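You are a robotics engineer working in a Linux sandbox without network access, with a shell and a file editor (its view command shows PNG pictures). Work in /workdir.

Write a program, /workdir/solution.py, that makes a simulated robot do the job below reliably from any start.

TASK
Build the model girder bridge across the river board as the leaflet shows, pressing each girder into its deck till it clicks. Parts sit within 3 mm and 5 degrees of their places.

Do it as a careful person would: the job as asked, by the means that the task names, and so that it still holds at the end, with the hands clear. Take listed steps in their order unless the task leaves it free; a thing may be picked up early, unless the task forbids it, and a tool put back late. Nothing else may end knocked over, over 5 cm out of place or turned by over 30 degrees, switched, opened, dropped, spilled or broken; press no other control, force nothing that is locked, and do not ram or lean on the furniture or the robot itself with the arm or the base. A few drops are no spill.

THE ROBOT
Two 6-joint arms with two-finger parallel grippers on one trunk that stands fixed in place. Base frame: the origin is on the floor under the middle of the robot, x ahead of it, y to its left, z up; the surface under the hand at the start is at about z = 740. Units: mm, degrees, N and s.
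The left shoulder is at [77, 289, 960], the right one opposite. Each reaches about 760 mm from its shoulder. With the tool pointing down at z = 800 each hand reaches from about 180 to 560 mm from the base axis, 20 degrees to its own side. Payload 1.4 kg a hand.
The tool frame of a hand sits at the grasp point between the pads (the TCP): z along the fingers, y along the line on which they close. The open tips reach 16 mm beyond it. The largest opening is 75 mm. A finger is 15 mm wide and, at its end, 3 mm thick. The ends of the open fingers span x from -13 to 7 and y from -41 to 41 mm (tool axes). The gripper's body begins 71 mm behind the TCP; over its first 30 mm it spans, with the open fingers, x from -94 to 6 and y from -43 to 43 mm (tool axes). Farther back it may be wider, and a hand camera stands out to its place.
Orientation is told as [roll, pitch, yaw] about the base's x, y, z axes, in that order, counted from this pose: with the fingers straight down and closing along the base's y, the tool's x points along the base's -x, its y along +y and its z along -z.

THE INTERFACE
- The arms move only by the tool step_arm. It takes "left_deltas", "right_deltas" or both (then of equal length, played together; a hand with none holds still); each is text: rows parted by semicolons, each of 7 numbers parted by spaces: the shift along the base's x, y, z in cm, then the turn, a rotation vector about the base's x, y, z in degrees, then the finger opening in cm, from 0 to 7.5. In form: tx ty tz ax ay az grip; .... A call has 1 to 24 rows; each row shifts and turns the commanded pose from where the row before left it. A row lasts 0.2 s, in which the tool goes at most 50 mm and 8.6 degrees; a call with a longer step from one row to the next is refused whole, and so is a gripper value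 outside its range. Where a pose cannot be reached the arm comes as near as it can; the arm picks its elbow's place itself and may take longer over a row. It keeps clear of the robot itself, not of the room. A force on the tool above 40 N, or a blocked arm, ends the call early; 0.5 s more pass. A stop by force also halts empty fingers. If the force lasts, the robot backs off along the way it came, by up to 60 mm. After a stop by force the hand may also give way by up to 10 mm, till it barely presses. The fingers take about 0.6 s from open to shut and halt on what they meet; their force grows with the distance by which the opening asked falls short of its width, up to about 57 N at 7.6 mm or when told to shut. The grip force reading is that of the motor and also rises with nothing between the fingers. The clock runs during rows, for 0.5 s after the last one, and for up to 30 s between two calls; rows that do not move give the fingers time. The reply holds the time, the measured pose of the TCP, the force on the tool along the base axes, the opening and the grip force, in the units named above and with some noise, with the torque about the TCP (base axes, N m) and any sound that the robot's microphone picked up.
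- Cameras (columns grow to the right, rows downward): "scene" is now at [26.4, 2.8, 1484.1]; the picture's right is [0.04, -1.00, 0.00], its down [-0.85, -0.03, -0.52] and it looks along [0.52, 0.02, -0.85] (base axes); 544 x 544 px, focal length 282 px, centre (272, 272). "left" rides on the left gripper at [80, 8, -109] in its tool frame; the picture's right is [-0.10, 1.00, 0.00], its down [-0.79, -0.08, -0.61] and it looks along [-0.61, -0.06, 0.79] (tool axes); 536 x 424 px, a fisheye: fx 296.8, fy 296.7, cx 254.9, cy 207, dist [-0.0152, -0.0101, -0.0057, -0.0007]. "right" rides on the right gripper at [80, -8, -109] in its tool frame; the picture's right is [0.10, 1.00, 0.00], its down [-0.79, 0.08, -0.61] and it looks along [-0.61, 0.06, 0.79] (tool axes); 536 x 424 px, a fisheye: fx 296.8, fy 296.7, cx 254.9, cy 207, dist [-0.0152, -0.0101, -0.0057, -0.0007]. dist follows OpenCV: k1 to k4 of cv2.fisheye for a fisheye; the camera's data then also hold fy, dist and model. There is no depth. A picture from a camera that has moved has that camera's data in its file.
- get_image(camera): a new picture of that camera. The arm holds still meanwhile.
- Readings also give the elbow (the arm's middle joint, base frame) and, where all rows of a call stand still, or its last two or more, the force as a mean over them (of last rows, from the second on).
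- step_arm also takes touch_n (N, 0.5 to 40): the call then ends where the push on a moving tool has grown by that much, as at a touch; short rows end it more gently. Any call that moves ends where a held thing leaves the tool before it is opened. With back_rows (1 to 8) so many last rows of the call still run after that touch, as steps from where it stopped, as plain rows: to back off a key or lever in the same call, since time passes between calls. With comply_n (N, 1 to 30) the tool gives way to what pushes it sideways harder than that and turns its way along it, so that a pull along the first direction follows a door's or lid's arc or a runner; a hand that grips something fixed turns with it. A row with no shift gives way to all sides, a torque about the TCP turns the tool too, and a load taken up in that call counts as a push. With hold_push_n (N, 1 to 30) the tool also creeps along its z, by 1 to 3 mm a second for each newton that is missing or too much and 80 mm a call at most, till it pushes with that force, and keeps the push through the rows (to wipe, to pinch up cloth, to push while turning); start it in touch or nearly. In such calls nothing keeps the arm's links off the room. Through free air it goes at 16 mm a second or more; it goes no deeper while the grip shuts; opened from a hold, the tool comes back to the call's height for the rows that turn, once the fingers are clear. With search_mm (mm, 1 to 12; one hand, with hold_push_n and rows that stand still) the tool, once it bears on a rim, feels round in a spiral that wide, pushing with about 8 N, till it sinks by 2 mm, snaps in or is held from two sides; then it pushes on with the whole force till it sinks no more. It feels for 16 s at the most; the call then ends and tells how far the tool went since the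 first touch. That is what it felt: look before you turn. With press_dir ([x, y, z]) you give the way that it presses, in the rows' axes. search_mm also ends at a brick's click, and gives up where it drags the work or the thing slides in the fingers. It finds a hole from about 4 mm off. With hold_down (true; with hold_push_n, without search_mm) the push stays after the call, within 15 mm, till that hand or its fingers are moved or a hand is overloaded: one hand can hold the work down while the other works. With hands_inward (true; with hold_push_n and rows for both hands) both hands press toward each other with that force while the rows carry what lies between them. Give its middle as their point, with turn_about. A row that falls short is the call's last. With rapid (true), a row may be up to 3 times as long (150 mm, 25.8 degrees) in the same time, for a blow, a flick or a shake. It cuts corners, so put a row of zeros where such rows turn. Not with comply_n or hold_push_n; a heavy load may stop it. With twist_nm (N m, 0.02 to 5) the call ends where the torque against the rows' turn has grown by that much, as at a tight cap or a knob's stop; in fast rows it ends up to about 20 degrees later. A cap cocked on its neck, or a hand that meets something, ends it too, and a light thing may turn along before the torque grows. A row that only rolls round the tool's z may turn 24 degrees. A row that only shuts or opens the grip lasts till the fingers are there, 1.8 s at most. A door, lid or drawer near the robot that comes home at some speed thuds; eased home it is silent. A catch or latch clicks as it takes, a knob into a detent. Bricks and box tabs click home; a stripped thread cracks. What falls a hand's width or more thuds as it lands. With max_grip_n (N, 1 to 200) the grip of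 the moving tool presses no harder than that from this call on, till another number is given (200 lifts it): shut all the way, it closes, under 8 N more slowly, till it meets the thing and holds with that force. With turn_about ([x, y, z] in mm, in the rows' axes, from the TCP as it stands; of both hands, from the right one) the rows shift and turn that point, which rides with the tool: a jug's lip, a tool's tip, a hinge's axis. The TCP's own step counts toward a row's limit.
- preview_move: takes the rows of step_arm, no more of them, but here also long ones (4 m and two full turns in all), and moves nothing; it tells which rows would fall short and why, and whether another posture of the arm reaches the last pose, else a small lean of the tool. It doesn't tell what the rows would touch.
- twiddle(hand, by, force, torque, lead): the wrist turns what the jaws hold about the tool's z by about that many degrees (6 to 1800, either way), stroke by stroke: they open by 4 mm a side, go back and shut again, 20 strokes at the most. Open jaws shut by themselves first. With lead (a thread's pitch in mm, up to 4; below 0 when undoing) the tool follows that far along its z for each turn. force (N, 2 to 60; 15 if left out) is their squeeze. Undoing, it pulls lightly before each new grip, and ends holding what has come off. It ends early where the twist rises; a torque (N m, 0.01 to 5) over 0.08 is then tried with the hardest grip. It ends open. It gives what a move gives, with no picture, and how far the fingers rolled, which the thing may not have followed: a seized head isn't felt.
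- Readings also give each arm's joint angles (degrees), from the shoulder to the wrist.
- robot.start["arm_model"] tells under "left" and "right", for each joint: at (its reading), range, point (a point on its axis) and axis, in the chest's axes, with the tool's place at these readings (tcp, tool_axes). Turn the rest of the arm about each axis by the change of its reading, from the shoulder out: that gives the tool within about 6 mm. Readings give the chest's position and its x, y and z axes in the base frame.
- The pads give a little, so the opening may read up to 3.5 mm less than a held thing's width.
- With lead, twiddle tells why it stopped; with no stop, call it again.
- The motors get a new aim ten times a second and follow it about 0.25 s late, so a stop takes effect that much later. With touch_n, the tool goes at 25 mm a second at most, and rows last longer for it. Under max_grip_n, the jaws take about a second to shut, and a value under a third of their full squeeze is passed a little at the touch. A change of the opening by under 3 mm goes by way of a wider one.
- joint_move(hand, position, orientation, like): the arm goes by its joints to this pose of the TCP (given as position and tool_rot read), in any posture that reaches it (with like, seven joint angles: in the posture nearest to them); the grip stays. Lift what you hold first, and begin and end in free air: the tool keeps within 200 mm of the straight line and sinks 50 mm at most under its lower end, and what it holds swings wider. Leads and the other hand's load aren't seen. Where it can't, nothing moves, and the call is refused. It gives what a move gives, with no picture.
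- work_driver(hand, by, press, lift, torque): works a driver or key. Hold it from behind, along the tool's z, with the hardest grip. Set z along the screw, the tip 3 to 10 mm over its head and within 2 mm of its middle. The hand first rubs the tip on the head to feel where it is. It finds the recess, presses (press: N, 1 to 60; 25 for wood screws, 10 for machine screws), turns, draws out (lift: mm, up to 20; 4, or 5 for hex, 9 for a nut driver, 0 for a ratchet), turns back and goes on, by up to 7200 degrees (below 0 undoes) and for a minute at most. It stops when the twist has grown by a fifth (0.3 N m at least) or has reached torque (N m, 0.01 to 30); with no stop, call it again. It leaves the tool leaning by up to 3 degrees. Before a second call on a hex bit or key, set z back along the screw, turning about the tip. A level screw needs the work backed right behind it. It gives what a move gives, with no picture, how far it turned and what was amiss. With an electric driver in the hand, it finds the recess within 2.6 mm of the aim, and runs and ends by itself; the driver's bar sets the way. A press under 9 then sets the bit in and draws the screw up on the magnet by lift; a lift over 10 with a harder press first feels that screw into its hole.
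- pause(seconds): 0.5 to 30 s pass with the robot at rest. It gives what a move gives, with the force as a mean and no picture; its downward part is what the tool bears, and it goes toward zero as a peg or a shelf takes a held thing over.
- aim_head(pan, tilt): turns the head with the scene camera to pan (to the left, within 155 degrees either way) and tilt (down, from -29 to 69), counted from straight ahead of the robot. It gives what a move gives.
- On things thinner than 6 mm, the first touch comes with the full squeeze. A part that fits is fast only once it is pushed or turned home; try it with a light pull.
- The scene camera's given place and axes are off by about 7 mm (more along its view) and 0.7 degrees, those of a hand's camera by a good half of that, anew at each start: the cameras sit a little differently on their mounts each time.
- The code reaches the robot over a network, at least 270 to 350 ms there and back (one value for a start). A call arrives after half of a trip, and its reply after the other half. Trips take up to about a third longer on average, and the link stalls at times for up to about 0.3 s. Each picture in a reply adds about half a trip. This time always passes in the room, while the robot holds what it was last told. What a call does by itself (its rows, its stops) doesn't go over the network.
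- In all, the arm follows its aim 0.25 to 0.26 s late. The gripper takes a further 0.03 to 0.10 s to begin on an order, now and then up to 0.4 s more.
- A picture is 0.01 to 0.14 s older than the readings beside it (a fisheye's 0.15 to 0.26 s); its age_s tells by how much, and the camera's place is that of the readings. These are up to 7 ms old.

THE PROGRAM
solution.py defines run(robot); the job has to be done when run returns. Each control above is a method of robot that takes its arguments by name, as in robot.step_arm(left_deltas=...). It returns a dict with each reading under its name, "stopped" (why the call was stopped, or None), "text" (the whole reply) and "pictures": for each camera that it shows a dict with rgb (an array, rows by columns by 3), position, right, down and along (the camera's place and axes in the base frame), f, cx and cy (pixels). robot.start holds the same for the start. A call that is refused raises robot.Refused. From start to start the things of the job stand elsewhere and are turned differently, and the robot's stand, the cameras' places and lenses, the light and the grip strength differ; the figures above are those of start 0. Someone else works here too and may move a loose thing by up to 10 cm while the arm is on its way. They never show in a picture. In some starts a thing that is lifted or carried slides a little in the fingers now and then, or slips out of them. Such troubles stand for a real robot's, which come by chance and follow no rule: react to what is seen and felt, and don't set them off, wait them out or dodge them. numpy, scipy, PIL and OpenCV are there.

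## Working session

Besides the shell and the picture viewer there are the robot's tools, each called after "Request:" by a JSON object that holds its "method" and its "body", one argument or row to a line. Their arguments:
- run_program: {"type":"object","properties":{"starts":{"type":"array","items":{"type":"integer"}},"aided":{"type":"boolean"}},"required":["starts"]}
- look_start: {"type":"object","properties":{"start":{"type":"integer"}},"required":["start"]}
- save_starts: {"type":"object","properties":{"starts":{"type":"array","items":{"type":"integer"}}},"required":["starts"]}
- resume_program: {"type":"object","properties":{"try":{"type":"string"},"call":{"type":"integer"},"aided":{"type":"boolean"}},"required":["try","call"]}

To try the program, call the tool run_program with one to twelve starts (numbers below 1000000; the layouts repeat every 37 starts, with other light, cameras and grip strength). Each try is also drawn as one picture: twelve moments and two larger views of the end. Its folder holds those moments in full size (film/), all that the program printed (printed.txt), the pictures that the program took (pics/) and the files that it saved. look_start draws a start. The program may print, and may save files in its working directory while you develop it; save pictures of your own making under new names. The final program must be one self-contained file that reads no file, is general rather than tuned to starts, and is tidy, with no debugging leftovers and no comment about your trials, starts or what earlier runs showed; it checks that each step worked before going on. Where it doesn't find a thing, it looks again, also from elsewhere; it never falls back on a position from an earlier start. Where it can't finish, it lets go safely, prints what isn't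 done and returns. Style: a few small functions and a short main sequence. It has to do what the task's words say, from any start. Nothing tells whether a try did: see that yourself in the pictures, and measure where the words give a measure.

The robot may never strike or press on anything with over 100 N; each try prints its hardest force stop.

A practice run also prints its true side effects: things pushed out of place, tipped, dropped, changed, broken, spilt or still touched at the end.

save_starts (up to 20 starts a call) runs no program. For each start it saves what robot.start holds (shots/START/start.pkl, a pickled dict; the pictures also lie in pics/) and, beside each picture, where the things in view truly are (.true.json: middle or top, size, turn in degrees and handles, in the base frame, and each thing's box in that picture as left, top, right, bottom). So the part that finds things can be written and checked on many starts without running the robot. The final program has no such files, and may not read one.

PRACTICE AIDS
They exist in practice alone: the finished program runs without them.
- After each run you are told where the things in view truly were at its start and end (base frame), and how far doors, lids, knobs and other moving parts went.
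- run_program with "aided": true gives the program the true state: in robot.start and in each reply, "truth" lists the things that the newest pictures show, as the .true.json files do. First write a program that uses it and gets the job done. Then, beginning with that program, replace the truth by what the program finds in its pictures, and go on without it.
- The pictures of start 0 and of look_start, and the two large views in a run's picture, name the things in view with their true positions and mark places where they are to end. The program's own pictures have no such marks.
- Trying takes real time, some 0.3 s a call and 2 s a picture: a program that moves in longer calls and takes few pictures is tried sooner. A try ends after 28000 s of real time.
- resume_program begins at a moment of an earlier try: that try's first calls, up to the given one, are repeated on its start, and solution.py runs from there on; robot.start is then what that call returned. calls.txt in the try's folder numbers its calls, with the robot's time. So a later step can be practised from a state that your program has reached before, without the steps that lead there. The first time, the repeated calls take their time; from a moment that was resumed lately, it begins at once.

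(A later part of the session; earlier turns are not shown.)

```bash
cd /workdir && ls && cat build.sh && wc -l src/*.py && cat src/10_geometry.py src/20_shapes.py src/30_pictures.py
```

```text
build.sh
crop.py
dev
pics
runs
shots
solution.py
src
start0
v
#!/bin/bash
# ./build.sh         -> final solution.py ; ./build.sh dev [extra.py] -> with hooks
cd /workdir
python - "$@" <<'PY'
import sys,glob
src='\n\n'.join(open(f).read().rstrip('\n')+'\n' for f in sorted(glob.glob('src/*.py')))
open('dev/core.py','w').write(src)
if len(sys.argv)>1:
    src+='\n\n'+open('dev/hooks.py').read()
    for f in sys.argv[2:]: src+='\n\n'+open(f).read()
open('solution.py','w').write(src)
PY
   84 src/10_geometry.py
  207 src/20_shapes.py
  128 src/30_pictures.py
  139 src/40_filter.py
  194 src/50_arms.py
   96 src/60_site.py
  145 src/65_seeing.py
   43 src/70_plan.py
  168 src/80_skills.py
   75 src/90_job.py
 1279 total
"""Builds the model girder bridge.

One filter holds the places of all parts and the errors of both arms and all cameras; every picture refines it by
matching the edges of the parts' known shapes. Lengths are in mm, angles in degrees. The frame of a part has x across
the bridge, y along it and z up from the middle of its foot.
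"""
import itertools
from functools import lru_cache

import cv2
import numpy as np
from numpy.linalg import inv, norm
from scipy.linalg import block_diag
from scipy.ndimage import gaussian_filter1d
from scipy.spatial import ConvexHull
from scipy.spatial.transform import Rotation

TABLE = 740.
SIGNS = (-1, 1)
DOWN = np.diag([-1., 1, -1])
RANDOM = np.random.default_rng(0)


class Trouble(Exception):
    """A step did not work."""


# ---------------------------------------------------------------- geometry

def spin(axes, angles):
    return Rotation.from_euler(axes, angles, degrees=True).as_matrix()


def pose(shift=(0, 0, 0), turn=np.eye(3)):
    """A pose as a 4 x 4 matrix, or a stack of them."""
    result = np.zeros(np.broadcast_shapes(np.shape(shift)[:-1], turn.shape[:-2]) + (4, 4))
    result[..., :3, :3], result[..., :3, 3], result[..., 3, 3] = turn, shift, 1
    return result


def flat(x, y, z, yaw=0):
    return pose((x, y, z), spin('z', yaw))


def raised(place, height):
    return pose((0, 0, height)) @ place


def carry(place, points):
    return np.asarray(points, float) @ place[:3, :3].T + place[:3, 3]


def unit(vectors):
    return vectors / (norm(vectors, axis=-1, keepdims=True) + 1e-12)


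def yaw_of(place):
    return np.degrees(np.arctan2(place[1, 0], place[0, 0]))


def twist(change):
    return pose(change[:3], Rotation.from_rotvec(change[3:], degrees=True).as_matrix())


def gap(start, end):
    """The shift and the rotation vector, in the outer axes, that lead from one pose to the other."""
    turn = Rotation.from_matrix(end[:3, :3] @ start[:3, :3].T).as_rotvec(degrees=True)
    return np.r_[end[:3, 3] - start[:3, 3], turn]


def backed(tool, way):
    return tool @ pose((0, 0, -way))


def grid(*values):
    return np.array(list(itertools.product(*values)), float)


def adjoint(place):
    """Turns a small motion in a frame's own axes into one about the outer origin."""
    turn = place[:3, :3]
    return np.block([[turn, np.radians(np.cross(place[:3, 3], turn.T)).T], [np.zeros((3, 3)), turn]])


# ---------------------------------------------------------------- shapes

# Per material, measured against the table top: log red/green, log blue/green, log brightness and log texture,
# first their means and then their spreads.
MATERIALS = {
    'other': (0, 0, -.3, -3.5, .4, .4, .9, 1.2),
    'table': (0, 0, -.05, -5.5, .02, .03, .3, .6),
    'wood': (.15, -.23, -.03, -5.3, .045, .08, .3, .8),
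    'grass': (-.17, -.56, -.48, -4, .04, .08, .3, .5),
    'water': (-.26, .07, -.55, -5.1, .06, .06, .35, .6),
    'sand': (.09, -.13, -.08, -4.5, .04, .07, .3, .5),
    'timber': (.21, -.31, -.5, -3.7, .08, .12, .4, .7),
    'stone': (.13, -.21, -.32, -3.5, .035, .06, .35, .55),
    'grey': (.02, .02, -.21, -4.6, .025, .035, .25, .9),
    'track': (.09, -.06, -.75, -2.1, .06, .08, .4, .5),
    'brass': (.12, -.12, -.35, -2.1, .05, .08, .4, .4),
    'hole': (.1, -.05, -1, -2.3, .25, .15, .6, .7),
    'red': (.92, -.21, -.7, -3.3, .18, .11, .4, .9),
    'black': (.03, .03, -1.1, -3.8, .12, .12, .45, .8),
}
PAINT = {name: number for number, name in enumerate(MATERIALS)}
COLOURS = np.array(list(MATERIALS.values()), np.float32)


class Solid:
    """A convex piece of a body."""

    def __init__(self, corners, side, top=None):
        self.corners = corners = np.array(corners, float)
        hull = ConvexHull(corners)
        self.planes = hull.equations[np.unique(hull.equations.round(4) + 0., axis=0, return_index=True)[1]]
        touch = np.abs(corners @ self.planes[:, :3].T + self.planes[:, 3]) < 1e-3
        self.edges = [corners[[i, j]] for i, j in itertools.combinations(hull.vertices, 2)
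                      if (touch[i] & touch[j]).sum() > 1]
        self.paint = np.where(self.planes[:, 2] > .99, PAINT[top or side], PAINT[side])
        self.triangles = corners[hull.simplices]
        self.low, self.high = corners.min(0), corners.max(0)
        self.middle, self.radius = (self.low + self.high) / 2, norm(self.high - self.low) / 2


def prism(outline, low, high, *paints):
    return Solid([(x, y, z) for x, y in outline for z in (low, high)], *paints)


def block(x, y, width, length, low, high, *paints):
    return prism([(x + i * width / 2, y + j * length / 2) for i in SIGNS for j in SIGNS], low, high, *paints)


def bar(start, end, width):
    side = unit(np.subtract(end, start)) @ [[0, 1], [-1, 0]] * width / 2
    return [start + side, start - side, end + side, end - side]


def ring(x, y, radius):
    return [(x + radius * np.cos(a), y + radius * np.sin(a)) for a in np.radians(np.arange(0, 360, 45))]


def peg(x, y, z, height=9):
    levels = (3, 0), (3, height - 3), (1.6, height)
    return Solid([(*point, z + rise) for radius, rise in levels for point in ring(x, y, radius)], 'timber')


def masonry(length, width, height):
    return [block(0, 0, length - 1.4, width - 2, 0, height - 3, 'stone'), block(0, 0, length, width, height - 3, height, 'grey')]


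def river_shape():
    def strip(xs, sign, inner, outer, paint):
        shore = [(x, sign * y - 5.2 * np.sin(x / 20.2) * (y < 230)) for x in xs for y in (inner, outer)]
        return prism(shore, 19.99, 20.01, paint)

    cuts = np.linspace(-75, 75, 11)
    bands = (140.2, 152.5, 'sand'), (152.5, 230, 'grass')
    return ([block(0, 0, 150, 460, 1.4, 20, 'timber', 'water')]
            + [strip(xs, sign, *band) for xs in zip(cuts, cuts[1:]) for sign in SIGNS for band in bands]
            + [peg(22 * i, 182.6 * j, 20, 10) for i in SIGNS for j in (-1, 0, 1)])


def abutment_shape():
    return masonry(76, 40, 56) + [block(0, 11.5, 74.2, 15, 56, 66, 'stone'), peg(0, -6.5, 56)]


def footing_shape():
    points = [prism([(37.3 * i, 20), (37.3 * i, -20), (58 * i, 0)], 0, 17, 'stone') for i in SIGNS]
    return masonry(76, 42, 20) + points + [peg(22 * i, 0, 20) for i in SIGNS]


def pier_shape():
    return masonry(68, 34, 36) + [peg(0, 8.7 * i, 36) for i in SIGNS]


def deck_shape():
    return ([block(0, 0, 58, 183, 0, 10, 'grey'), block(0, 0, 30.2, 178, 10, 12, 'track')]
            + [block(23.5 * i, 55 * j, 5.8, 14.8, 9.99, 10.01, 'hole') for i in SIGNS for j in SIGNS]
            + [block(8.7 * i, 0, 1.4, 182, 12, 15, 'brass') for i in SIGNS])


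def girder_shape():
    def strut(foot, head):
        return Solid([(x, y, z) for y, z in bar((foot, 10.8), (head, 67.4), 4.4) for x in (-2, 2)], 'red')

    struts = (78.3, 52.5), (26, 51.7), (26.3, .3)
    return ([block(0, 0, 5, 170, 8, 14, 'red'), block(0, 0, 5, 107.4, 62, 73, 'red')]
            + [block(0, 55 * i, 5, 14, 0, 8, 'red') for i in SIGNS]
            + [block(0, 42 * i, 2.7, 2.7, 73, 80, 'red') for i in SIGNS]
            + [strut(foot * i, head * i) for foot, head in struts for i in SIGNS])


def bracing_shape():
    return ([block(23.65 * i, 0, 10.7, 100, 0, 8, 'red') for i in SIGNS]
            + [prism(ring(23.6 * i, 42 * j, 2.3), 7.99, 8.01, 'hole') for i in SIGNS for j in SIGNS]
            + [block(0, y, 36.6, 5.8, 1, 7, 'red') for y in (-47.1, 0, 47.1)]
            + [prism(bar((-18.3 * i, 1.8 * j), (18.3 * i, 45.5 * j), 3), 4, 5.5, 'red') for i in SIGNS for j in SIGNS])


def rack_shape():
    rails = [block(x + 5 * i, 0, 3, 80, 6, 20.5, 'wood') for x in (-75, -25, 25, 75) for i in SIGNS]
    return [block(0, 0, 199, 189, 0, 6, 'wood')] + rails


@lru_cache
def hand_shape(opening):
    """A hand in the tool frame. Fingers are told by cross sections: z, x of the back, y of the inner and outer face."""
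    sections = ((16, -5.1, 0, 1.1), (10, -12.1, 0, 2.6), (-12, -29.2, .4, 6.5), (-25, -40.4, 1.1, 11.9),
                (-50, -52, 2.2, 22.2), (-70, -52, 2.6, 23))

    def corners(sign, z, back, inner, outer):
        outline = (6.5, inner), (6.5, outer), (back, inner), ((back + 6.5) / 2, .75 * outer + .25 * inner)
        return [(x, sign * (opening / 2 + y), z) for x, y in outline]

    return ([Solid(corners(sign, *a) + corners(sign, *b), 'black')
             for a, b in zip(sections, sections[1:]) for sign in SIGNS]
            + [block(x, 0, 36, 94, -105, -68, 'black') for x in (-80, -44, -8)]
            + [block(-44, 0, 80, 94, -200, -105, 'black'), block(82, 0, 40, 54, -137, -95, 'black')])


def edge_points(solids, spacing):
    """Points along all edges, and the step from each to the next."""
    points, steps = [], []
    for start, end in (edge for solid in solids for edge in solid.edges):
        count = int(norm(end - start) / spacing + .3)
        points += [start + (end - start) * (i + .5) / count for i in range(count)]
        steps += [(end - start) / max(count, 1)] * count
    return np.array(points), np.array(steps)


def face_points(solids, count=400):
    """Random points on the outer faces: place, normal times area, and material."""
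    corners = np.concatenate([solid.triangles for solid in solids])
    areas = np.cross(corners[:, 1] - corners[:, 0], corners[:, 2] - corners[:, 0]) / 2
    owners = np.repeat(solids, [len(solid.triangles) for solid in solids])
    chosen = RANDOM.choice(len(corners), count, p=norm(areas, axis=1) / norm(areas, axis=1).sum())
    points = (RANDOM.dirichlet((1, 1, 1), count)[:, None] @ corners[chosen])[:, 0]
    faces = [(solid.planes @ np.r_[point, 1]).argmax() for solid, point in zip(owners[chosen], points)]
    normals = np.array([solid.planes[face, :3] for solid, face in zip(owners[chosen], faces)])
    paint = np.array([solid.paint[face] for solid, face in zip(owners[chosen], faces)])
    outside = np.c_[points + .005 * normals, np.ones(count)].T
    free = np.min([(solid.planes @ outside).max(0) for solid in solids], 0) > 0
    return points[free], normals[free] * norm(areas, axis=1).sum() / count, paint[free]


def distance(points, solids):
    """How far points lie outside the solids, up to 30 mm."""
    result = np.full(points.shape[:-1], 30.)
    low, high = np.min([solid.low for solid in solids], 0), np.max([solid.high for solid in solids], 0)
    near = ((points > low - 30) & (points < high + 30)).all(-1)
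    if near.any():
        points = np.c_[points[near], np.ones(near.sum())].T
        result[near] = np.min([(solid.planes @ points).max(0) for solid in solids if solid.high[2] - solid.low[2] > .1], 0)
    return np.minimum(result, 30)


def hand_skin():
    """Points all over the shut hand, and how each moves as the hand opens."""
    fingers, rest = hand_shape(0)[:10], hand_shape(0)[10:]
    finger = np.vstack([edge_points(fingers[1::2], 12)[0]] + [solid.corners for solid in fingers[1::2]])
    finger = np.unique(finger, axis=0)
    rest = np.unique(np.vstack([edge_points(rest, 22)[0]] + [solid.corners for solid in rest]), axis=0)
    jaws = np.repeat([.5, -.5, 0], [len(finger), len(finger), len(rest)])
    return np.vstack([finger, finger * (1, -1, 1), rest]), np.outer(jaws, (0, 1, 0))


HAND_SKIN, HAND_JAWS = hand_skin()


def cast(eye, rays, bodies):
    """Where rays first meet the bodies: distance, material and the face's normal."""
    depth, paint, normal = np.full(len(rays), 1e9), np.zeros(len(rays), int), np.zeros((len(rays), 3))
    for body in bodies:
        place = body.pose()
        origin, ways = carry(inv(place), eye), rays @ place[:3, :3]
        for solid in body.solids:
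            toward = solid.middle - origin
            outside = toward @ toward - solid.radius ** 2
            near = np.flatnonzero(ways @ toward > (np.sqrt(outside) if outside > 0 else -1e9))
            if len(near):
                rate = ways[near] @ solid.planes[:, :3].T + 1e-12
                reach = -(solid.planes @ np.r_[origin, 1]) / rate
                entries = np.where(rate < 0, reach, -1e9)
                entry, face = entries.max(1), entries.argmax(1)
                hit = (entry > 0) & (entry < np.where(rate > 0, reach, 1e9).min(1)) & (entry < depth[near])
                near, face = near[hit], face[hit]
                depth[near], paint[near] = entry[hit], solid.paint[face]
                normal[near] = solid.planes[face, :3] @ place[:3, :3].T
    return depth, paint, normal


# ---------------------------------------------------------------- pictures

def camera_pose(picture):
    axes = np.array([picture['right'], picture['down'], picture['along']]).T
    return pose(picture['position'], Rotation.from_matrix(axes).as_matrix())


def sample(image, pixels):
    pixels = pixels.astype(np.float32)
    return cv2.remap(image, pixels[..., 0], pixels[..., 1], cv2.INTER_LINEAR, borderMode=cv2.BORDER_REPLICATE)


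def likeness(colours, paint):
    """From 0 to 1: how well colours suit a material."""
    model = COLOURS[paint]
    return (1 + (((colours[..., :3] - model[..., :3]) / model[..., 4:7]) ** 2).sum(-1) / 6) ** -2.5


class View:
    """A picture with its lens, the place of its camera and its colours as measured against the table top."""

    def __init__(self, picture, camera, covers=()):
        self.lens, self.camera, self.place = picture, camera, camera.pose()
        self.centre = np.array([picture['cx'], picture['cy']])
        self.focal = np.array([picture['f'], picture.get('fy', picture['f'])])
        self.bend = [*picture['dist'][::-1], 1] if 'dist' in picture else None
        self.rgb = cv2.GaussianBlur(picture['rgb'].astype(np.float32), (0, 0), .6)
        self.hidden = self.blind_spots(covers)
        logs, bright = np.log(self.rgb + 3), np.log(self.rgb.mean(2) + 3)
        grain = cv2.GaussianBlur(np.abs(bright - cv2.medianBlur(bright, 5)), (0, 0), 2.5)
        self.colours = np.dstack([logs[..., 0] - logs[..., 1], logs[..., 2] - logs[..., 1], bright, np.log(grain + 1e-3)])
        camera.tint = self.table_tint() if camera.tint is None else camera.tint
        self.colours -= np.float32([*camera.tint, np.percentile(bright[~self.hidden], 70), 0])

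    def blind_spots(self, covers):
        """The pixels outside the lens's circle or behind the given solids of the camera's own hand."""
        hidden = np.zeros(self.rgb.shape[:2], np.uint8)
        hidden[[0, -1]] = hidden[:, [0, -1]] = 1
        hidden[cv2.blur(self.rgb.max(2), (3, 3)) < 6] = 1
        for solid in covers:
            outline = self.pixels(carry(inv(self.camera.local), solid.corners))
            cv2.fillConvexPoly(hidden, cv2.convexHull(outline.round().astype(np.int32)), 1)
        if self.bend:
            hidden[int(self.pixels(carry(inv(self.camera.local), (6.5, 0, -52)))[1]):] = 1
        return cv2.dilate(hidden, np.ones((7, 7), np.uint8)) > 0

    def table_tint(self):
        """The commonest colour where the picture shows the table top."""
        rows, columns = np.nonzero(~self.hidden & (self.colours[..., 2] > 4.2) & (self.colours[..., 2] < 5.5))
        x, y, _ = self.ground(np.c_[columns, rows], TABLE).T
        tints = cv2.blur(self.colours, (3, 3))[rows, columns, :2][(x > 330) & (x < 750) & (np.abs(y) < 650)]
        counts, reds, blues = np.histogram2d(*tints.T, bins=80, range=[(-.2, .3), (-.35, .2)])
        red, blue = np.unravel_index(cv2.GaussianBlur(counts, (0, 0), 2).argmax(), counts.shape)
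        return np.median(tints[norm(tints - (reds[red], blues[blue]), axis=1) < .04], axis=0)

    def pixels(self, points):
        """Projects points given in the camera's axes."""
        radius = np.hypot(points[..., :1], points[..., 1:2]) + 1e-9
        if self.bend:
            angle = np.arctan2(radius, points[..., 2:])
            scale = angle * np.polyval(self.bend, np.minimum(angle, 1.3) ** 2) / radius
        else:
            scale = 1 / np.maximum(points[..., 2:], 1e-3)
        return self.centre + self.focal * scale * points[..., :2]

    def project(self, points):
        return self.pixels(carry(inv(self.place), points))

    def rays(self, pixels):
        offset = (pixels - self.centre) / self.focal
        angle = radius = norm(offset, axis=-1, keepdims=True) + 1e-9
        for _ in range(8):
            angle = radius / np.polyval(self.bend, np.minimum(angle, 1.3) ** 2) if self.bend else np.arctan(radius)
        return np.concatenate([offset * np.sin(angle) / radius, np.cos(angle)], -1) @ self.place[:3, :3].T

    def ground(self, pixels, height):
        rays = self.rays(pixels)
        return self.place[:3, 3] + rays * (height - self.place[2, 3]) / np.minimum(rays[:, 2:], -1e-3)

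    def index(self, pixels):
        column, row = np.moveaxis(np.clip(pixels + .5, 0, np.array(self.hidden.shape[::-1]) - 1).astype(int), -1, 0)
        return row, column

    def odds(self, bodies):
        """Per pixel and material: the odds of that material against any. The bodies' own pixels tell nothing."""
        deviation = (((self.colours[:, :, None] - COLOURS[:, :4]) / COLOURS[:, 4:]) ** 2).sum(-1)
        density = (1 + deviation / 6) ** -5 / COLOURS[:, 4:].prod(-1)
        blank = self.hidden.astype(np.uint8)
        for body in bodies:
            for corners in (carry(body.pose(), solid.corners) for solid in body.solids if body.parent is not self.camera.parent):
                cv2.fillConvexPoly(blank, cv2.convexHull(self.project(corners).round().astype(np.int32)), 1)
        return np.where(blank[..., None], .6, density / density.mean(-1, keepdims=True)).astype(np.float32)

    def outline(self, body, bodies):
        """The visible points of a body where two materials meet, with their normals in the picture and the materials."""
        place = body.pose()
        points = carry(place, body.points)
        pixels = self.project(points)
        along = self.project(points + .1 * body.steps @ place[:3, :3].T) - pixels
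        thinned = np.arange(len(points)) * .618 % 1 < norm(along, axis=1) * 10 / 3
        keep = thinned & ~self.hidden[self.index(pixels)]
        points, pixels, normals = points[keep], pixels[keep], unit(along[keep]) @ [[0, 1], [-1, 0]]
        eye = self.place[:3, 3]
        depth, paint, _ = cast(eye, self.rays(np.vstack([pixels - .03 * normals, pixels + .03 * normals])), bodies)
        paint = paint.reshape(2, -1).T
        keep = (np.abs(depth.reshape(2, -1).min(0) - norm(points - eye, axis=1)) < .6) & (paint[:, 0] != paint[:, 1])
        return points[keep], normals[keep], paint[keep]

    def edges(self, points, normals, paint, reach):
        """Along each normal, in half pixels: where edges lie, and how well each suits the expected materials."""
        offsets = np.arange(-reach - 3, reach + 3.1, .5)
        lines = self.project(points)[:, None] + offsets[:, None] * normals[:, None]
        aside = (normals @ [[0, 1.5], [-1.5, 0]])[:, None]
        left, middle, right = (sample(self.rgb, lines + i * aside) for i in (-1, 0, 1))
        mean = (left + middle + right) / 3
        across, along = (np.sqrt(g.mean(-1) ** 2 + 3 * ((g - g.mean(-1, keepdims=True)) ** 2).sum(-1))
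                         for g in (np.gradient(mean, .5, axis=1), (right - left) / 3))
        before, after = np.roll(across, 1, 1), np.roll(across, -1, 1)
        peak = (across > before) & (across >= after) & ~self.hidden[self.index(lines)]
        offsets = offsets + peak * .25 * (after - before) / np.maximum(2 * across - before - after, 1e-6)
        sharp = across ** 2 / (across ** 2 + 2 * along ** 2 + (.02 * (mean.mean(-1) + 12)) ** 2)
        colours = (sample(self.colours, lines + .7 * aside) + sample(self.colours, lines - .7 * aside)) / 2
        suits = [np.where(side > 0, likeness(colours, side), 1) for side in (paint[:, :1], paint[:, 1:])]
        proper, swapped = (np.prod([np.maximum(np.roll(suit, 3 * i, 1), np.roll(suit, 5 * i, 1))
                                    for suit, i in zip(suits, order)], axis=0) for order in ((1, -1), (-1, 1)))
        return offsets[:, 6:-6], (peak * sharp * proper / np.sqrt(proper + swapped + 1e-9))[:, 6:-6]
```

```bash
cd /workdir && cat src/40_filter.py src/50_arms.py src/60_site.py
```

```text
# ---------------------------------------------------------------- the filter

class Frame:
    """A pose that rides on a parent frame and is known to within some spread."""

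    def __init__(self, world, parent, local, spread):
        self.world, self.parent, self.local = world, parent, local
        self.slot = np.arange(len(spread)) + len(world.cov)
        world.cov = block_diag(world.cov, np.diag(np.square(spread)))
        world.frames.append(self)

    def pose(self):
        return self.parent.pose() @ self.local if self.parent else self.local

    def motions(self):
        """How the frame moves with each of its own unknowns."""
        return adjoint(self.pose())

    def jacobian(self):
        result = self.parent.jacobian() if self.parent else np.zeros((6, len(self.world.cov)))
        result[:, self.slot] += self.motions()
        return result

    def correct(self, change):
        self.local = self.local @ twist(change)

    def loosen(self, spread):
        self.world.cov[self.slot, self.slot] += np.square(spread)

    def attach(self, parent, spread, local=None):
        """Puts the frame on another parent: where it is, or at the given place."""
        if local is None:
            local = inv(parent.pose()) @ self.pose() if parent else self.pose()
        self.parent, self.local = parent, local
        self.world.cov[self.slot] = self.world.cov[:, self.slot] = 0
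        self.loosen(spread)


class Camera(Frame):
    tint = None


class Body(Frame):
    """A thing with a shape. It counts in pictures and in plans once it is known."""

    def __init__(self, world, name, solids):
        super().__init__(world, None, np.eye(4), np.zeros(6))
        self.name, self.solids, self.known = name, solids, False
        self.points, self.steps = edge_points(solids, 2.5)


def rough_fit(slopes, strength, reach, prior):
    """A random search, from coarse to fine, for the change that brings most outline points onto edges."""
    some = RANDOM.permutation(len(slopes))[:300]
    _, gains, ways = np.linalg.svd(slopes[some], full_matrices=False)
    ways, gains = ways[:9], gains[:9] / np.sqrt(len(some))
    slopes, prior = slopes[some] @ ways.T, ways @ prior
    mean, cov = np.zeros(len(ways)), np.diag(np.minimum(1, reach / 3 / (gains + 1e-9)) ** 2)
    for blur in np.geomspace(max(reach / 5, 1.2), 1.2, 6):
        tries = np.vstack([mean, RANDOM.multivariate_normal(mean, cov, 1200, method='cholesky')])
        reward = np.log(.15 + 5 * blur * gaussian_filter1d(strength[some], 2 * blur, axis=1, mode='constant'))
        at = np.clip(2 * (tries @ slopes.T + reach) + .5, 0, strength.shape[1] - 1).astype(int)
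        score = .3 * reward[np.arange(len(some)), at].sum(1) - .5 * ((tries - prior) ** 2).sum(1)
        best = tries[np.argsort(-score)[:40]]
        mean, cov = best[:10].mean(0), 1.2 * np.cov(best.T) + .05 * cov
    return mean @ ways


def fine_fit(slopes, offsets, strength, reach, prior, change, fuzz):
    """Draws each outline point to the edges near it. Gives the change, its covariance and each point's support."""
    for window in np.geomspace(min(reach / 2, 3), max(reach / 8, .6), 6):
        pull = strength * np.exp(-.5 * ((offsets - (slopes @ change)[:, None]) / window) ** 2)
        total = pull.sum(1) + 1e-12
        support = total / (total + .15)
        weighted = slopes.T * support / (4 * window ** 2 + fuzz ** 2)
        cov = inv(np.eye(len(prior)) + weighted @ slopes)
        change = cov @ (prior + weighted @ ((pull * offsets).sum(1) / total))
    return change, cov, support


class World:
    """All frames, and the joint covariance of their errors."""

    def __init__(self):
        self.frames, self.cov = [], np.zeros((0, 0))

    def bodies(self):
        return [frame for frame in self.frames if isinstance(frame, Body) and frame.known]

    def state(self):
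        return self.cov.copy(), [(frame.parent, frame.local) for frame in self.frames]

    def restore(self, state):
        self.cov = state[0].copy()
        for frame, (parent, local) in zip(self.frames, state[1]):
            frame.parent, frame.local = parent, local

    def linearise(self, view, bodies):
        """The outline points of the bodies, and how they move across their edges with each unknown."""
        view.place, own, rows = view.camera.pose(), view.camera.jacobian(), []
        scene = list(dict.fromkeys(self.bodies() + bodies))
        for body in bodies:
            points, normals, paint = view.outline(body, scene)
            pixels = view.project(points)
            slope = np.stack([((view.project(points + step) - pixels) * normals).sum(1) * 10 for step in .1 * np.eye(3)], 1)
            slopes = np.hstack([slope, np.radians(np.cross(points, slope))]) @ (body.jacobian() - own)
            rows.append((points, normals, paint, slopes, .25 * norm(slope, axis=1)))
        return [np.concatenate(column) for column in zip(*rows)]

    def match(self, view, bodies, least=.4):
        """Refines the filter by the bodies' edges in a view, if a large enough share of them fits.

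        Gives the number of fitting points beyond that share.
        """
        before = self.state()
        values, vectors = np.linalg.eigh(self.cov)
        root = (vectors * np.sqrt(np.abs(values)))[:, values > 1e-7]
        prior, reach = np.zeros(root.shape[1]), None
        for _ in range(5):
            points, normals, paint, slopes, fuzz = self.linearise(view, bodies)
            if len(points) < 15:
                self.support = np.zeros(15)
                break
            slopes = slopes @ root
            reach = reach or int(np.clip(2.5 * np.percentile(norm(slopes, axis=1), 80), 4, 60))
            offsets, strength = view.edges(points, normals, paint, reach)
            change = rough_fit(slopes, strength, reach, prior) if reach > 5 else np.zeros(len(prior))
            change, cov, self.support = fine_fit(slopes, offsets, strength, reach, prior, change, fuzz)
            for frame in self.frames:
                frame.correct(root[frame.slot] @ change)
            prior, self.cov = prior - change, root @ cov @ root.T
            if reach == 2:
                break
            reach = max(2, (reach + 2) // 3)
        merit = (self.support - least).sum()
        if merit <= 0:
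            self.restore(before)
        view.place = view.camera.pose()
        return merit
# ---------------------------------------------------------------- the arms

AXES = 'zyyyzx'
LINKS = (0, 0, 0), (20, 0, 0), (0, 0, 264), (245, 0, 60), (74, 0, 0), (0, 0, 0)
FLANGE = pose((166.3, 0, -44), spin('y', 90))
LIMITS = np.array([(-140, -80, -70, -86, -86, -116), (140, 110, 83, 86, 86, 116)])
STIFFNESS = np.array([5, 7, 7, .26, .27, .2]) * 1000
WOBBLE = np.array([.15, .2, .2, .35, .35, .35])


@lru_cache(64)
def chain(*joints):
    """The frames of the joints and of the tool, counted from the arm's foot."""
    frames = [np.eye(4)]
    for axis, link, angle in zip(AXES, LINKS, joints):
        frames.append(frames[-1] @ pose(link, spin(axis, angle)))
    return frames[1:] + [frames[-1] @ FLANGE]


def solve(tools):
    """The joint angles for tool poses counted from the arm's foot. Out of reach, the elbow is straight."""
    row_x, row_y, row_z, _ = np.moveaxis(tools @ inv(FLANGE), (-2, -1), (0, 1))
    pan = np.arctan2(row_y[3], row_x[3])
    ahead, aside = np.cos(pan) * row_x + np.sin(pan) * row_y, np.cos(pan) * row_y - np.sin(pan) * row_x
    pitch = np.arctan2(-row_z[0], ahead[0])
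    out, up = ahead[3] - 20 - 74 * np.cos(pitch), row_z[3] + 74 * np.sin(pitch)
    upper, fore = 264, np.hypot(245, 60)
    bend = np.arccos(np.clip((out ** 2 + up ** 2 - upper ** 2 - fore ** 2) / (2 * upper * fore), -1, 1))
    shoulder = np.arctan2(out, up) - np.arctan2(fore * np.sin(bend), upper + fore * np.cos(bend))
    elbow = bend - np.arctan2(245, 60)
    wrist = pitch - shoulder - elbow, np.arcsin(np.clip(aside[0], -1, 1)), np.arctan2(-aside[2], aside[1])
    return np.degrees(np.stack([pan, shoulder, elbow, *wrist], -1))


def clearance(points, bodies):
    """How far each set of points keeps from the table and from the bodies, up to 30 mm."""
    result = np.minimum(points[..., 2] - TABLE, 30)
    for body in bodies:
        result = np.minimum(result, distance(carry(inv(body.pose()), points), body.solids))
    return result.min(-1)


def hand_points(tools, opening):
    """Points all over the hand, for each of the tool poses."""
    return (HAND_SKIN + HAND_JAWS * np.reshape(opening, (-1, 1, 1))) @ tools[:, :3, :3].mT + tools[:, None, :3, 3]


class Arm(Frame):
    """The true pose of a hand: the joint readings plus the errors of the arm's mount and of its joints."""

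    def __init__(self, world, robot, name, side):
        self.robot, self.name, self.side = robot, name, side
        self.foot = pose((60, 300 * side, 960))
        mount = Frame(world, None, self.foot, (4, 4, 4, 1.2, 1.2, 1.2))
        super().__init__(world, mount, np.zeros(18), np.r_[[2] * 6, WOBBLE, [.6] * 6])
        self.hand, self.held = Body(world, name + ' hand', hand_shape(75)), None
        self.hand.attach(self, 0, local=np.eye(4))
        self.hand.known = True
        self.joints = None
        self.read(robot.start)
        self.rest, self.opening = self.joints, 75
        self.bracket = inv(self.foot @ chain(*self.joints)[-1]) @ camera_pose(robot.start['pictures'][name])
        self.camera = Camera(world, self, self.bracket, (3, 3, 4, .4, .4, .4))

    @staticmethod
    def blend(joints):
        """How the unknowns add up to each joint's error: a fixed part, a wandering one and one that goes with the roll."""
        roll = np.radians(joints[5])
        return np.hstack([np.eye(6), np.eye(6), np.kron([np.sin(roll), np.cos(roll)], np.eye(6)[:, 3:])])

    def frames(self):
        return self.parent.pose() @ chain(*self.joints + self.blend(self.joints) @ self.local)

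    def pose(self):
        return self.frames()[-1]

    def screws(self):
        return np.array([adjoint(frame)[:, 3 + 'xyz'.index(axis)] for frame, axis in zip(self.frames(), AXES)]).T

    def motions(self):
        return self.screws() @ self.blend(self.joints)

    def correct(self, change):
        self.local = self.local + change

    def note(self, reading):
        """Takes in a read tool pose. The farther the joints have gone, the less of their wandering is known."""
        joints = solve(inv(self.foot) @ reading)
        if self.joints is not None:
            travel = np.abs(joints - self.joints)
            kept, slot, cov = np.exp(-(travel + travel.mean()) / 20), self.slot[6:12], self.world.cov
            self.local = self.local * np.r_[np.ones(6), kept, np.ones(6)]
            cov[slot] *= kept[:, None]
            cov[:, slot] *= kept
            cov[slot, slot] += (1 - kept ** 2) * WOBBLE ** 2
        self.joints = joints

    def read(self, reply):
        self.note(pose(reply[self.name + '_position'], spin('xyz', reply[self.name + '_tool_rot']) @ DOWN))
        self.width, self.force = reply[self.name + '_grip_width'], np.array(reply[self.name + '_ft_force'])
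        self.hand.solids = hand_shape(round(self.width))

    def joints_for(self, tools):
        """The joint readings at which the tool truly has these poses."""
        joints = solve(inv(self.parent.pose()) @ tools)
        roll = np.radians(joints[..., 5:])
        fixed, wandering, sine, cosine = np.split(self.local, (6, 12, 15))
        return joints - fixed - wandering - np.sin(roll) * np.r_[0, 0, 0, sine] - np.cos(roll) * np.r_[0, 0, 0, cosine]

    def margin(self, tools):
        joints = self.joints_for(tools)
        return np.minimum(joints - LIMITS[0], LIMITS[1] - joints).min(-1)

    def play(self, way, **options):
        """Sends the command along a list of joint angles. Gives the replies' text."""
        tools = [chain(*joints)[-1] for joints in [self.rest, *way, way[-1]]]
        rows = [' '.join(f'{value:.4f}' for value in np.r_[gap(a, b), self.opening] / (10, 10, 10, 1, 1, 1, 10))
                for a, b in zip(tools, tools[1:])]
        self.rest, text = way[-1], ''
        for first in range(0, len(rows), 24):
            reply = self.robot.step_arm(**{self.name + '_deltas': ';'.join(rows[first:first + 24])}, **options)
            self.read(reply)
            text += reply['text']
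            if reply['stopped']:
                self.rest = self.joints
                raise Trouble(f'the {self.name} arm was stopped: {reply["stopped"]}')
        return text

    def way(self, goal, count, arch=0):
        """Joint angles that ease from the present command to the goal, with the shoulder raised on the way."""
        phase = np.pi * np.arange(1, count + 1)[:, None] / count
        return self.rest + (goal - self.rest) * (1 - np.cos(phase)) / 2 - arch * np.sin(phase) * np.eye(6)[1]

    def go(self, goal, arch=0, pace=40):
        goal = np.clip(goal, *LIMITS)
        tools = [chain(*joints)[-1] for joints in self.way(goal, 20, arch)]
        steps = norm(np.reshape([gap(a, b) for a, b in zip(tools, tools[1:])], (-1, 2, 3)), axis=2) / (pace, 7.5)
        return self.play(self.way(goal, int(21 * steps.max()) + 1, arch))

    def reach(self, tool):
        """A short move that allows for the lag that the arm now has behind its command."""
        return self.go(self.joints_for(tool) + self.rest - self.joints, pace=20)

    def relax(self):
        """Takes the command back to where the arm is, so that it presses no more."""
        self.go(self.joints, pace=20)

    def move(self, tool, within=2):
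        """A short move through free air, repeated against sag and friction till the fingertips are there."""
        for _ in range(5):
            self.reach(tool)
            self.rest = self.joints
            miss = gap(self.pose(), tool)
            if norm(miss[:3]) + .7 * norm(miss[3:]) < within:
                break

    def slide(self, tool):
        """A straight move through free air."""
        start, change = self.pose(), gap(self.pose(), tool)
        count = int(norm(change[:3]) / 12) + 1
        tools = [pose(start[:3, 3] + change[:3] * share, twist(change * share)[:3, :3] @ start[:3, :3])
                 for share in np.arange(1, count + 1) / count]
        self.play(np.clip(self.joints_for(np.array(tools)) + self.rest - self.joints, *LIMITS))
        self.rest = self.joints

    def swing(self, tool):
        """A long move, in an arch high enough to clear everything."""
        goal = self.joints_for(tool)
        others = self.world.obstacles() + [b for b in self.world.bodies() if isinstance(b.parent, Arm) and b.parent is not self]
        load = carry(self.held.local, self.held.points[::3]) if self.held else np.zeros((1, 3))
        lowest = min(norm(gap(self.pose(), tool)[:3]) / 40, 8)

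        def room(arch):
            errors = self.blend(goal) @ self.local
            tools = self.parent.pose() @ np.array([chain(*joints + errors)[-1] for joints in self.way(goal, 24, arch)])
            points = np.hstack([hand_points(tools, self.width), [carry(each, load) for each in tools]])
            rooms, share = clearance(points, others), np.linspace(0, 1, 24)
            return min((rooms - np.minimum(22, np.minimum(rooms[0] + 100 * share, rooms[-1] + 100 - 100 * share))).min(), -2)

        self.go(goal, max(lowest + np.array([0, 5, 10, 17, 25]), key=room))
        self.rest = self.joints

    def grip(self, opening):
        self.opening = min(opening, 75)
        self.play([self.rest] * 4)

    def grips(self, part):
        width = part.kind.widths[part.grasp]
        return max(width - 5, 1) < self.width < width + 3

    def strain(self, point, force):
        """How far the joints give way under a force that the hand exerts at a point."""
        screws = self.screws()
        return (np.degrees(screws[:3].T) + np.cross(screws[3:].T, point)) @ force / STIFFNESS
# ---------------------------------------------------------------- the parts and how they can be held

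PAD = np.array([-2, 0, 8])
ACROSS, ALONG, UPRIGHT = spin('z', 90), np.eye(3), spin('x', 90)
STANDING = [np.eye(4)]
MASONRY = 'abutment', 'footing', 'pier'


def on_sides(axis, rise):
    return [pose((0, 0, rise), spin(axis, 90 * sign)) for sign in SIGNS]


def peg_pinches(x, y, z):
    return [((x, y, z + 12.5), spin('z', yaw), 6, 6) for yaw in range(0, 180, 30)]


def pinches(closing, width, cost, xs, ys, zs):
    """Places for the pads: the point between them, the turn that takes y to their line, the width and a cost."""
    return [(point, closing, width, cost + norm(point[:2]) / 30) for point in grid(xs, ys, zs)]


class Kind:
    """A sort of part: its shape, how it can lie, how deep it goes onto its seat and all the ways to hold it."""

    def __init__(self, name, solids, rests, depth, firm, loose=(), turns=(0, 180)):
        self.name, self.solids, self.rests, self.depth, self.turns = name, solids, rests, depth, turns
        self.lift = 90 if name == 'girder' else 25
        self.level = TABLE + {'deck': 10, 'bracing': 10, 'river board': 0, 'rack': 0}.get(name, 3)
        angles = grid(range(0, 360, 10), (0, 180))
        every = [*firm, *loose]
        tools = np.vstack([pose(point, closing @ spin('yz', angles)) @ pose(-PAD) for point, closing, *_ in every])
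        widths, costs = np.repeat([pinch[2:] for pinch in every], len(angles), axis=0).T
        openings = np.minimum(widths + 14, 75)
        skin = hand_points(tools, openings)
        free = distance(skin, solids).min(1) > .7
        self.grasps, self.widths, self.openings, self.costs = tools[free], widths[free], openings[free], costs[free]
        self.firm = np.flatnonzero(free) < len(firm) * len(angles)
        skin = np.hstack([skin[free], hand_points(backed(self.grasps, 50), self.openings)])
        reaches = (skin @ unit(np.delete(grid(*[(-1, 0, 1)] * 3), 13, 0)).T).max(1)
        self.clash = np.where((reaches[:, None] + reaches[:, ::-1]).min(-1) > -8, np.inf, 0)


def kit():
    """The kinds of things, by name."""
    kinds = [
        Kind('river board', river_shape(), STANDING, 0, peg_pinches(-22, 0, 20)),
        Kind('rack', rack_shape(), STANDING, 0, pinches(ACROSS, 13, 0, [-75], [0], [20]), turns=[0]),
        Kind('abutment', abutment_shape(), STANDING + on_sides('x', 20), 10,
             pinches(ALONG, 40, 0, (-22, 0, 22), [0], [42]),
             pinches(UPRIGHT, 56, 1, (-24, 24), [-10], [28]) + pinches(UPRIGHT, 66, 1, (-24, 24), [13], [33])
             + peg_pinches(0, -6.5, 56), turns=[0]),
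        Kind('footing', footing_shape(), STANDING, 10, pinches(ALONG, 42, 0, (-20, 0, 20), [0], [15]),
             peg_pinches(-22, 0, 20) + peg_pinches(22, 0, 20)),
        Kind('pier', pier_shape(), STANDING + on_sides('x', 17), 9, pinches(ALONG, 34, 0, (-18, 0, 18), [0], [25]),
             pinches(UPRIGHT, 36, 1, (-22, 22), [0], [18]) + peg_pinches(0, -8.7, 36) + peg_pinches(0, 8.7, 36)),
        Kind('deck', deck_shape(), STANDING, 9, pinches(ACROSS, 58, 0, [0], (-55, -15, 15, 55), [12.5])),
        Kind('girder', girder_shape(), STANDING + on_sides('y', 2.5), 8,
             pinches(ACROSS, 5, 0, [0], (-26, 0, 26), [67]) + pinches(UPRIGHT, 11, 0, [0], (-26, 26), [67.5]),
             pinches(UPRIGHT, 65, 1, (-9.5, 9.5), (-20, 20), [40.5])),
        Kind('bracing', bracing_shape(), STANDING, 8, pinches(ACROSS, 58, 0, [0], (-25, 0, 25), [11]))]
    return {kind.name: kind for kind in kinds}


class Part(Body):
    def __init__(self, world, kind):
        super().__init__(world, kind.name, kind.solids)
        self.kind, self.grasp, self.seated = kind, None, False

    def group(self):
        """The part with all that rides on it."""
        return [self] + [body for body in self.world.bodies() if body.parent is self]


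class Site(World):
    """The robot and the kit on the table."""

    def __init__(self, robot):
        super().__init__()
        self.robot = robot
        self.arms = [Arm(self, robot, 'right', -1), Arm(self, robot, 'left', 1)]
        self.head = Camera(self, Frame(self, None, np.eye(4), np.zeros(6)), np.eye(4), (5, 5, 8, .5, .5, .5))
        counts = {'abutment': 2, 'deck': 2, 'girder': 4, 'bracing': 2}
        self.parts = {name: [Part(self, kind) for _ in range(counts.get(name, 1))] for name, kind in kit().items()}
        (self.river,), (self.rack,) = self.parts['river board'], self.parts['rack']
        self.stand = Body(self, 'stand', [block(0, 0, 344, 880, 790, 890, 'black')]
                          + [block(60, 300 * side, 130, 130, 890, 990, 'black') for side in SIGNS])
        self.leaflet = Body(self, 'leaflet', [block(220, 0, 200, 460, 0, 300, 'other')])
        self.leaflet.local, self.home, self.part = flat(700, 0, TABLE), None, None

    def arm_at(self, y):
        return self.arms[int(y > 0)]

    def obstacles(self, part=None):
        resting = [body for body in self.bodies()
                   if not isinstance(body.parent, Arm) and not (part and part in (body, body.parent))]
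        return resting + [self.stand, self.leaflet]
```

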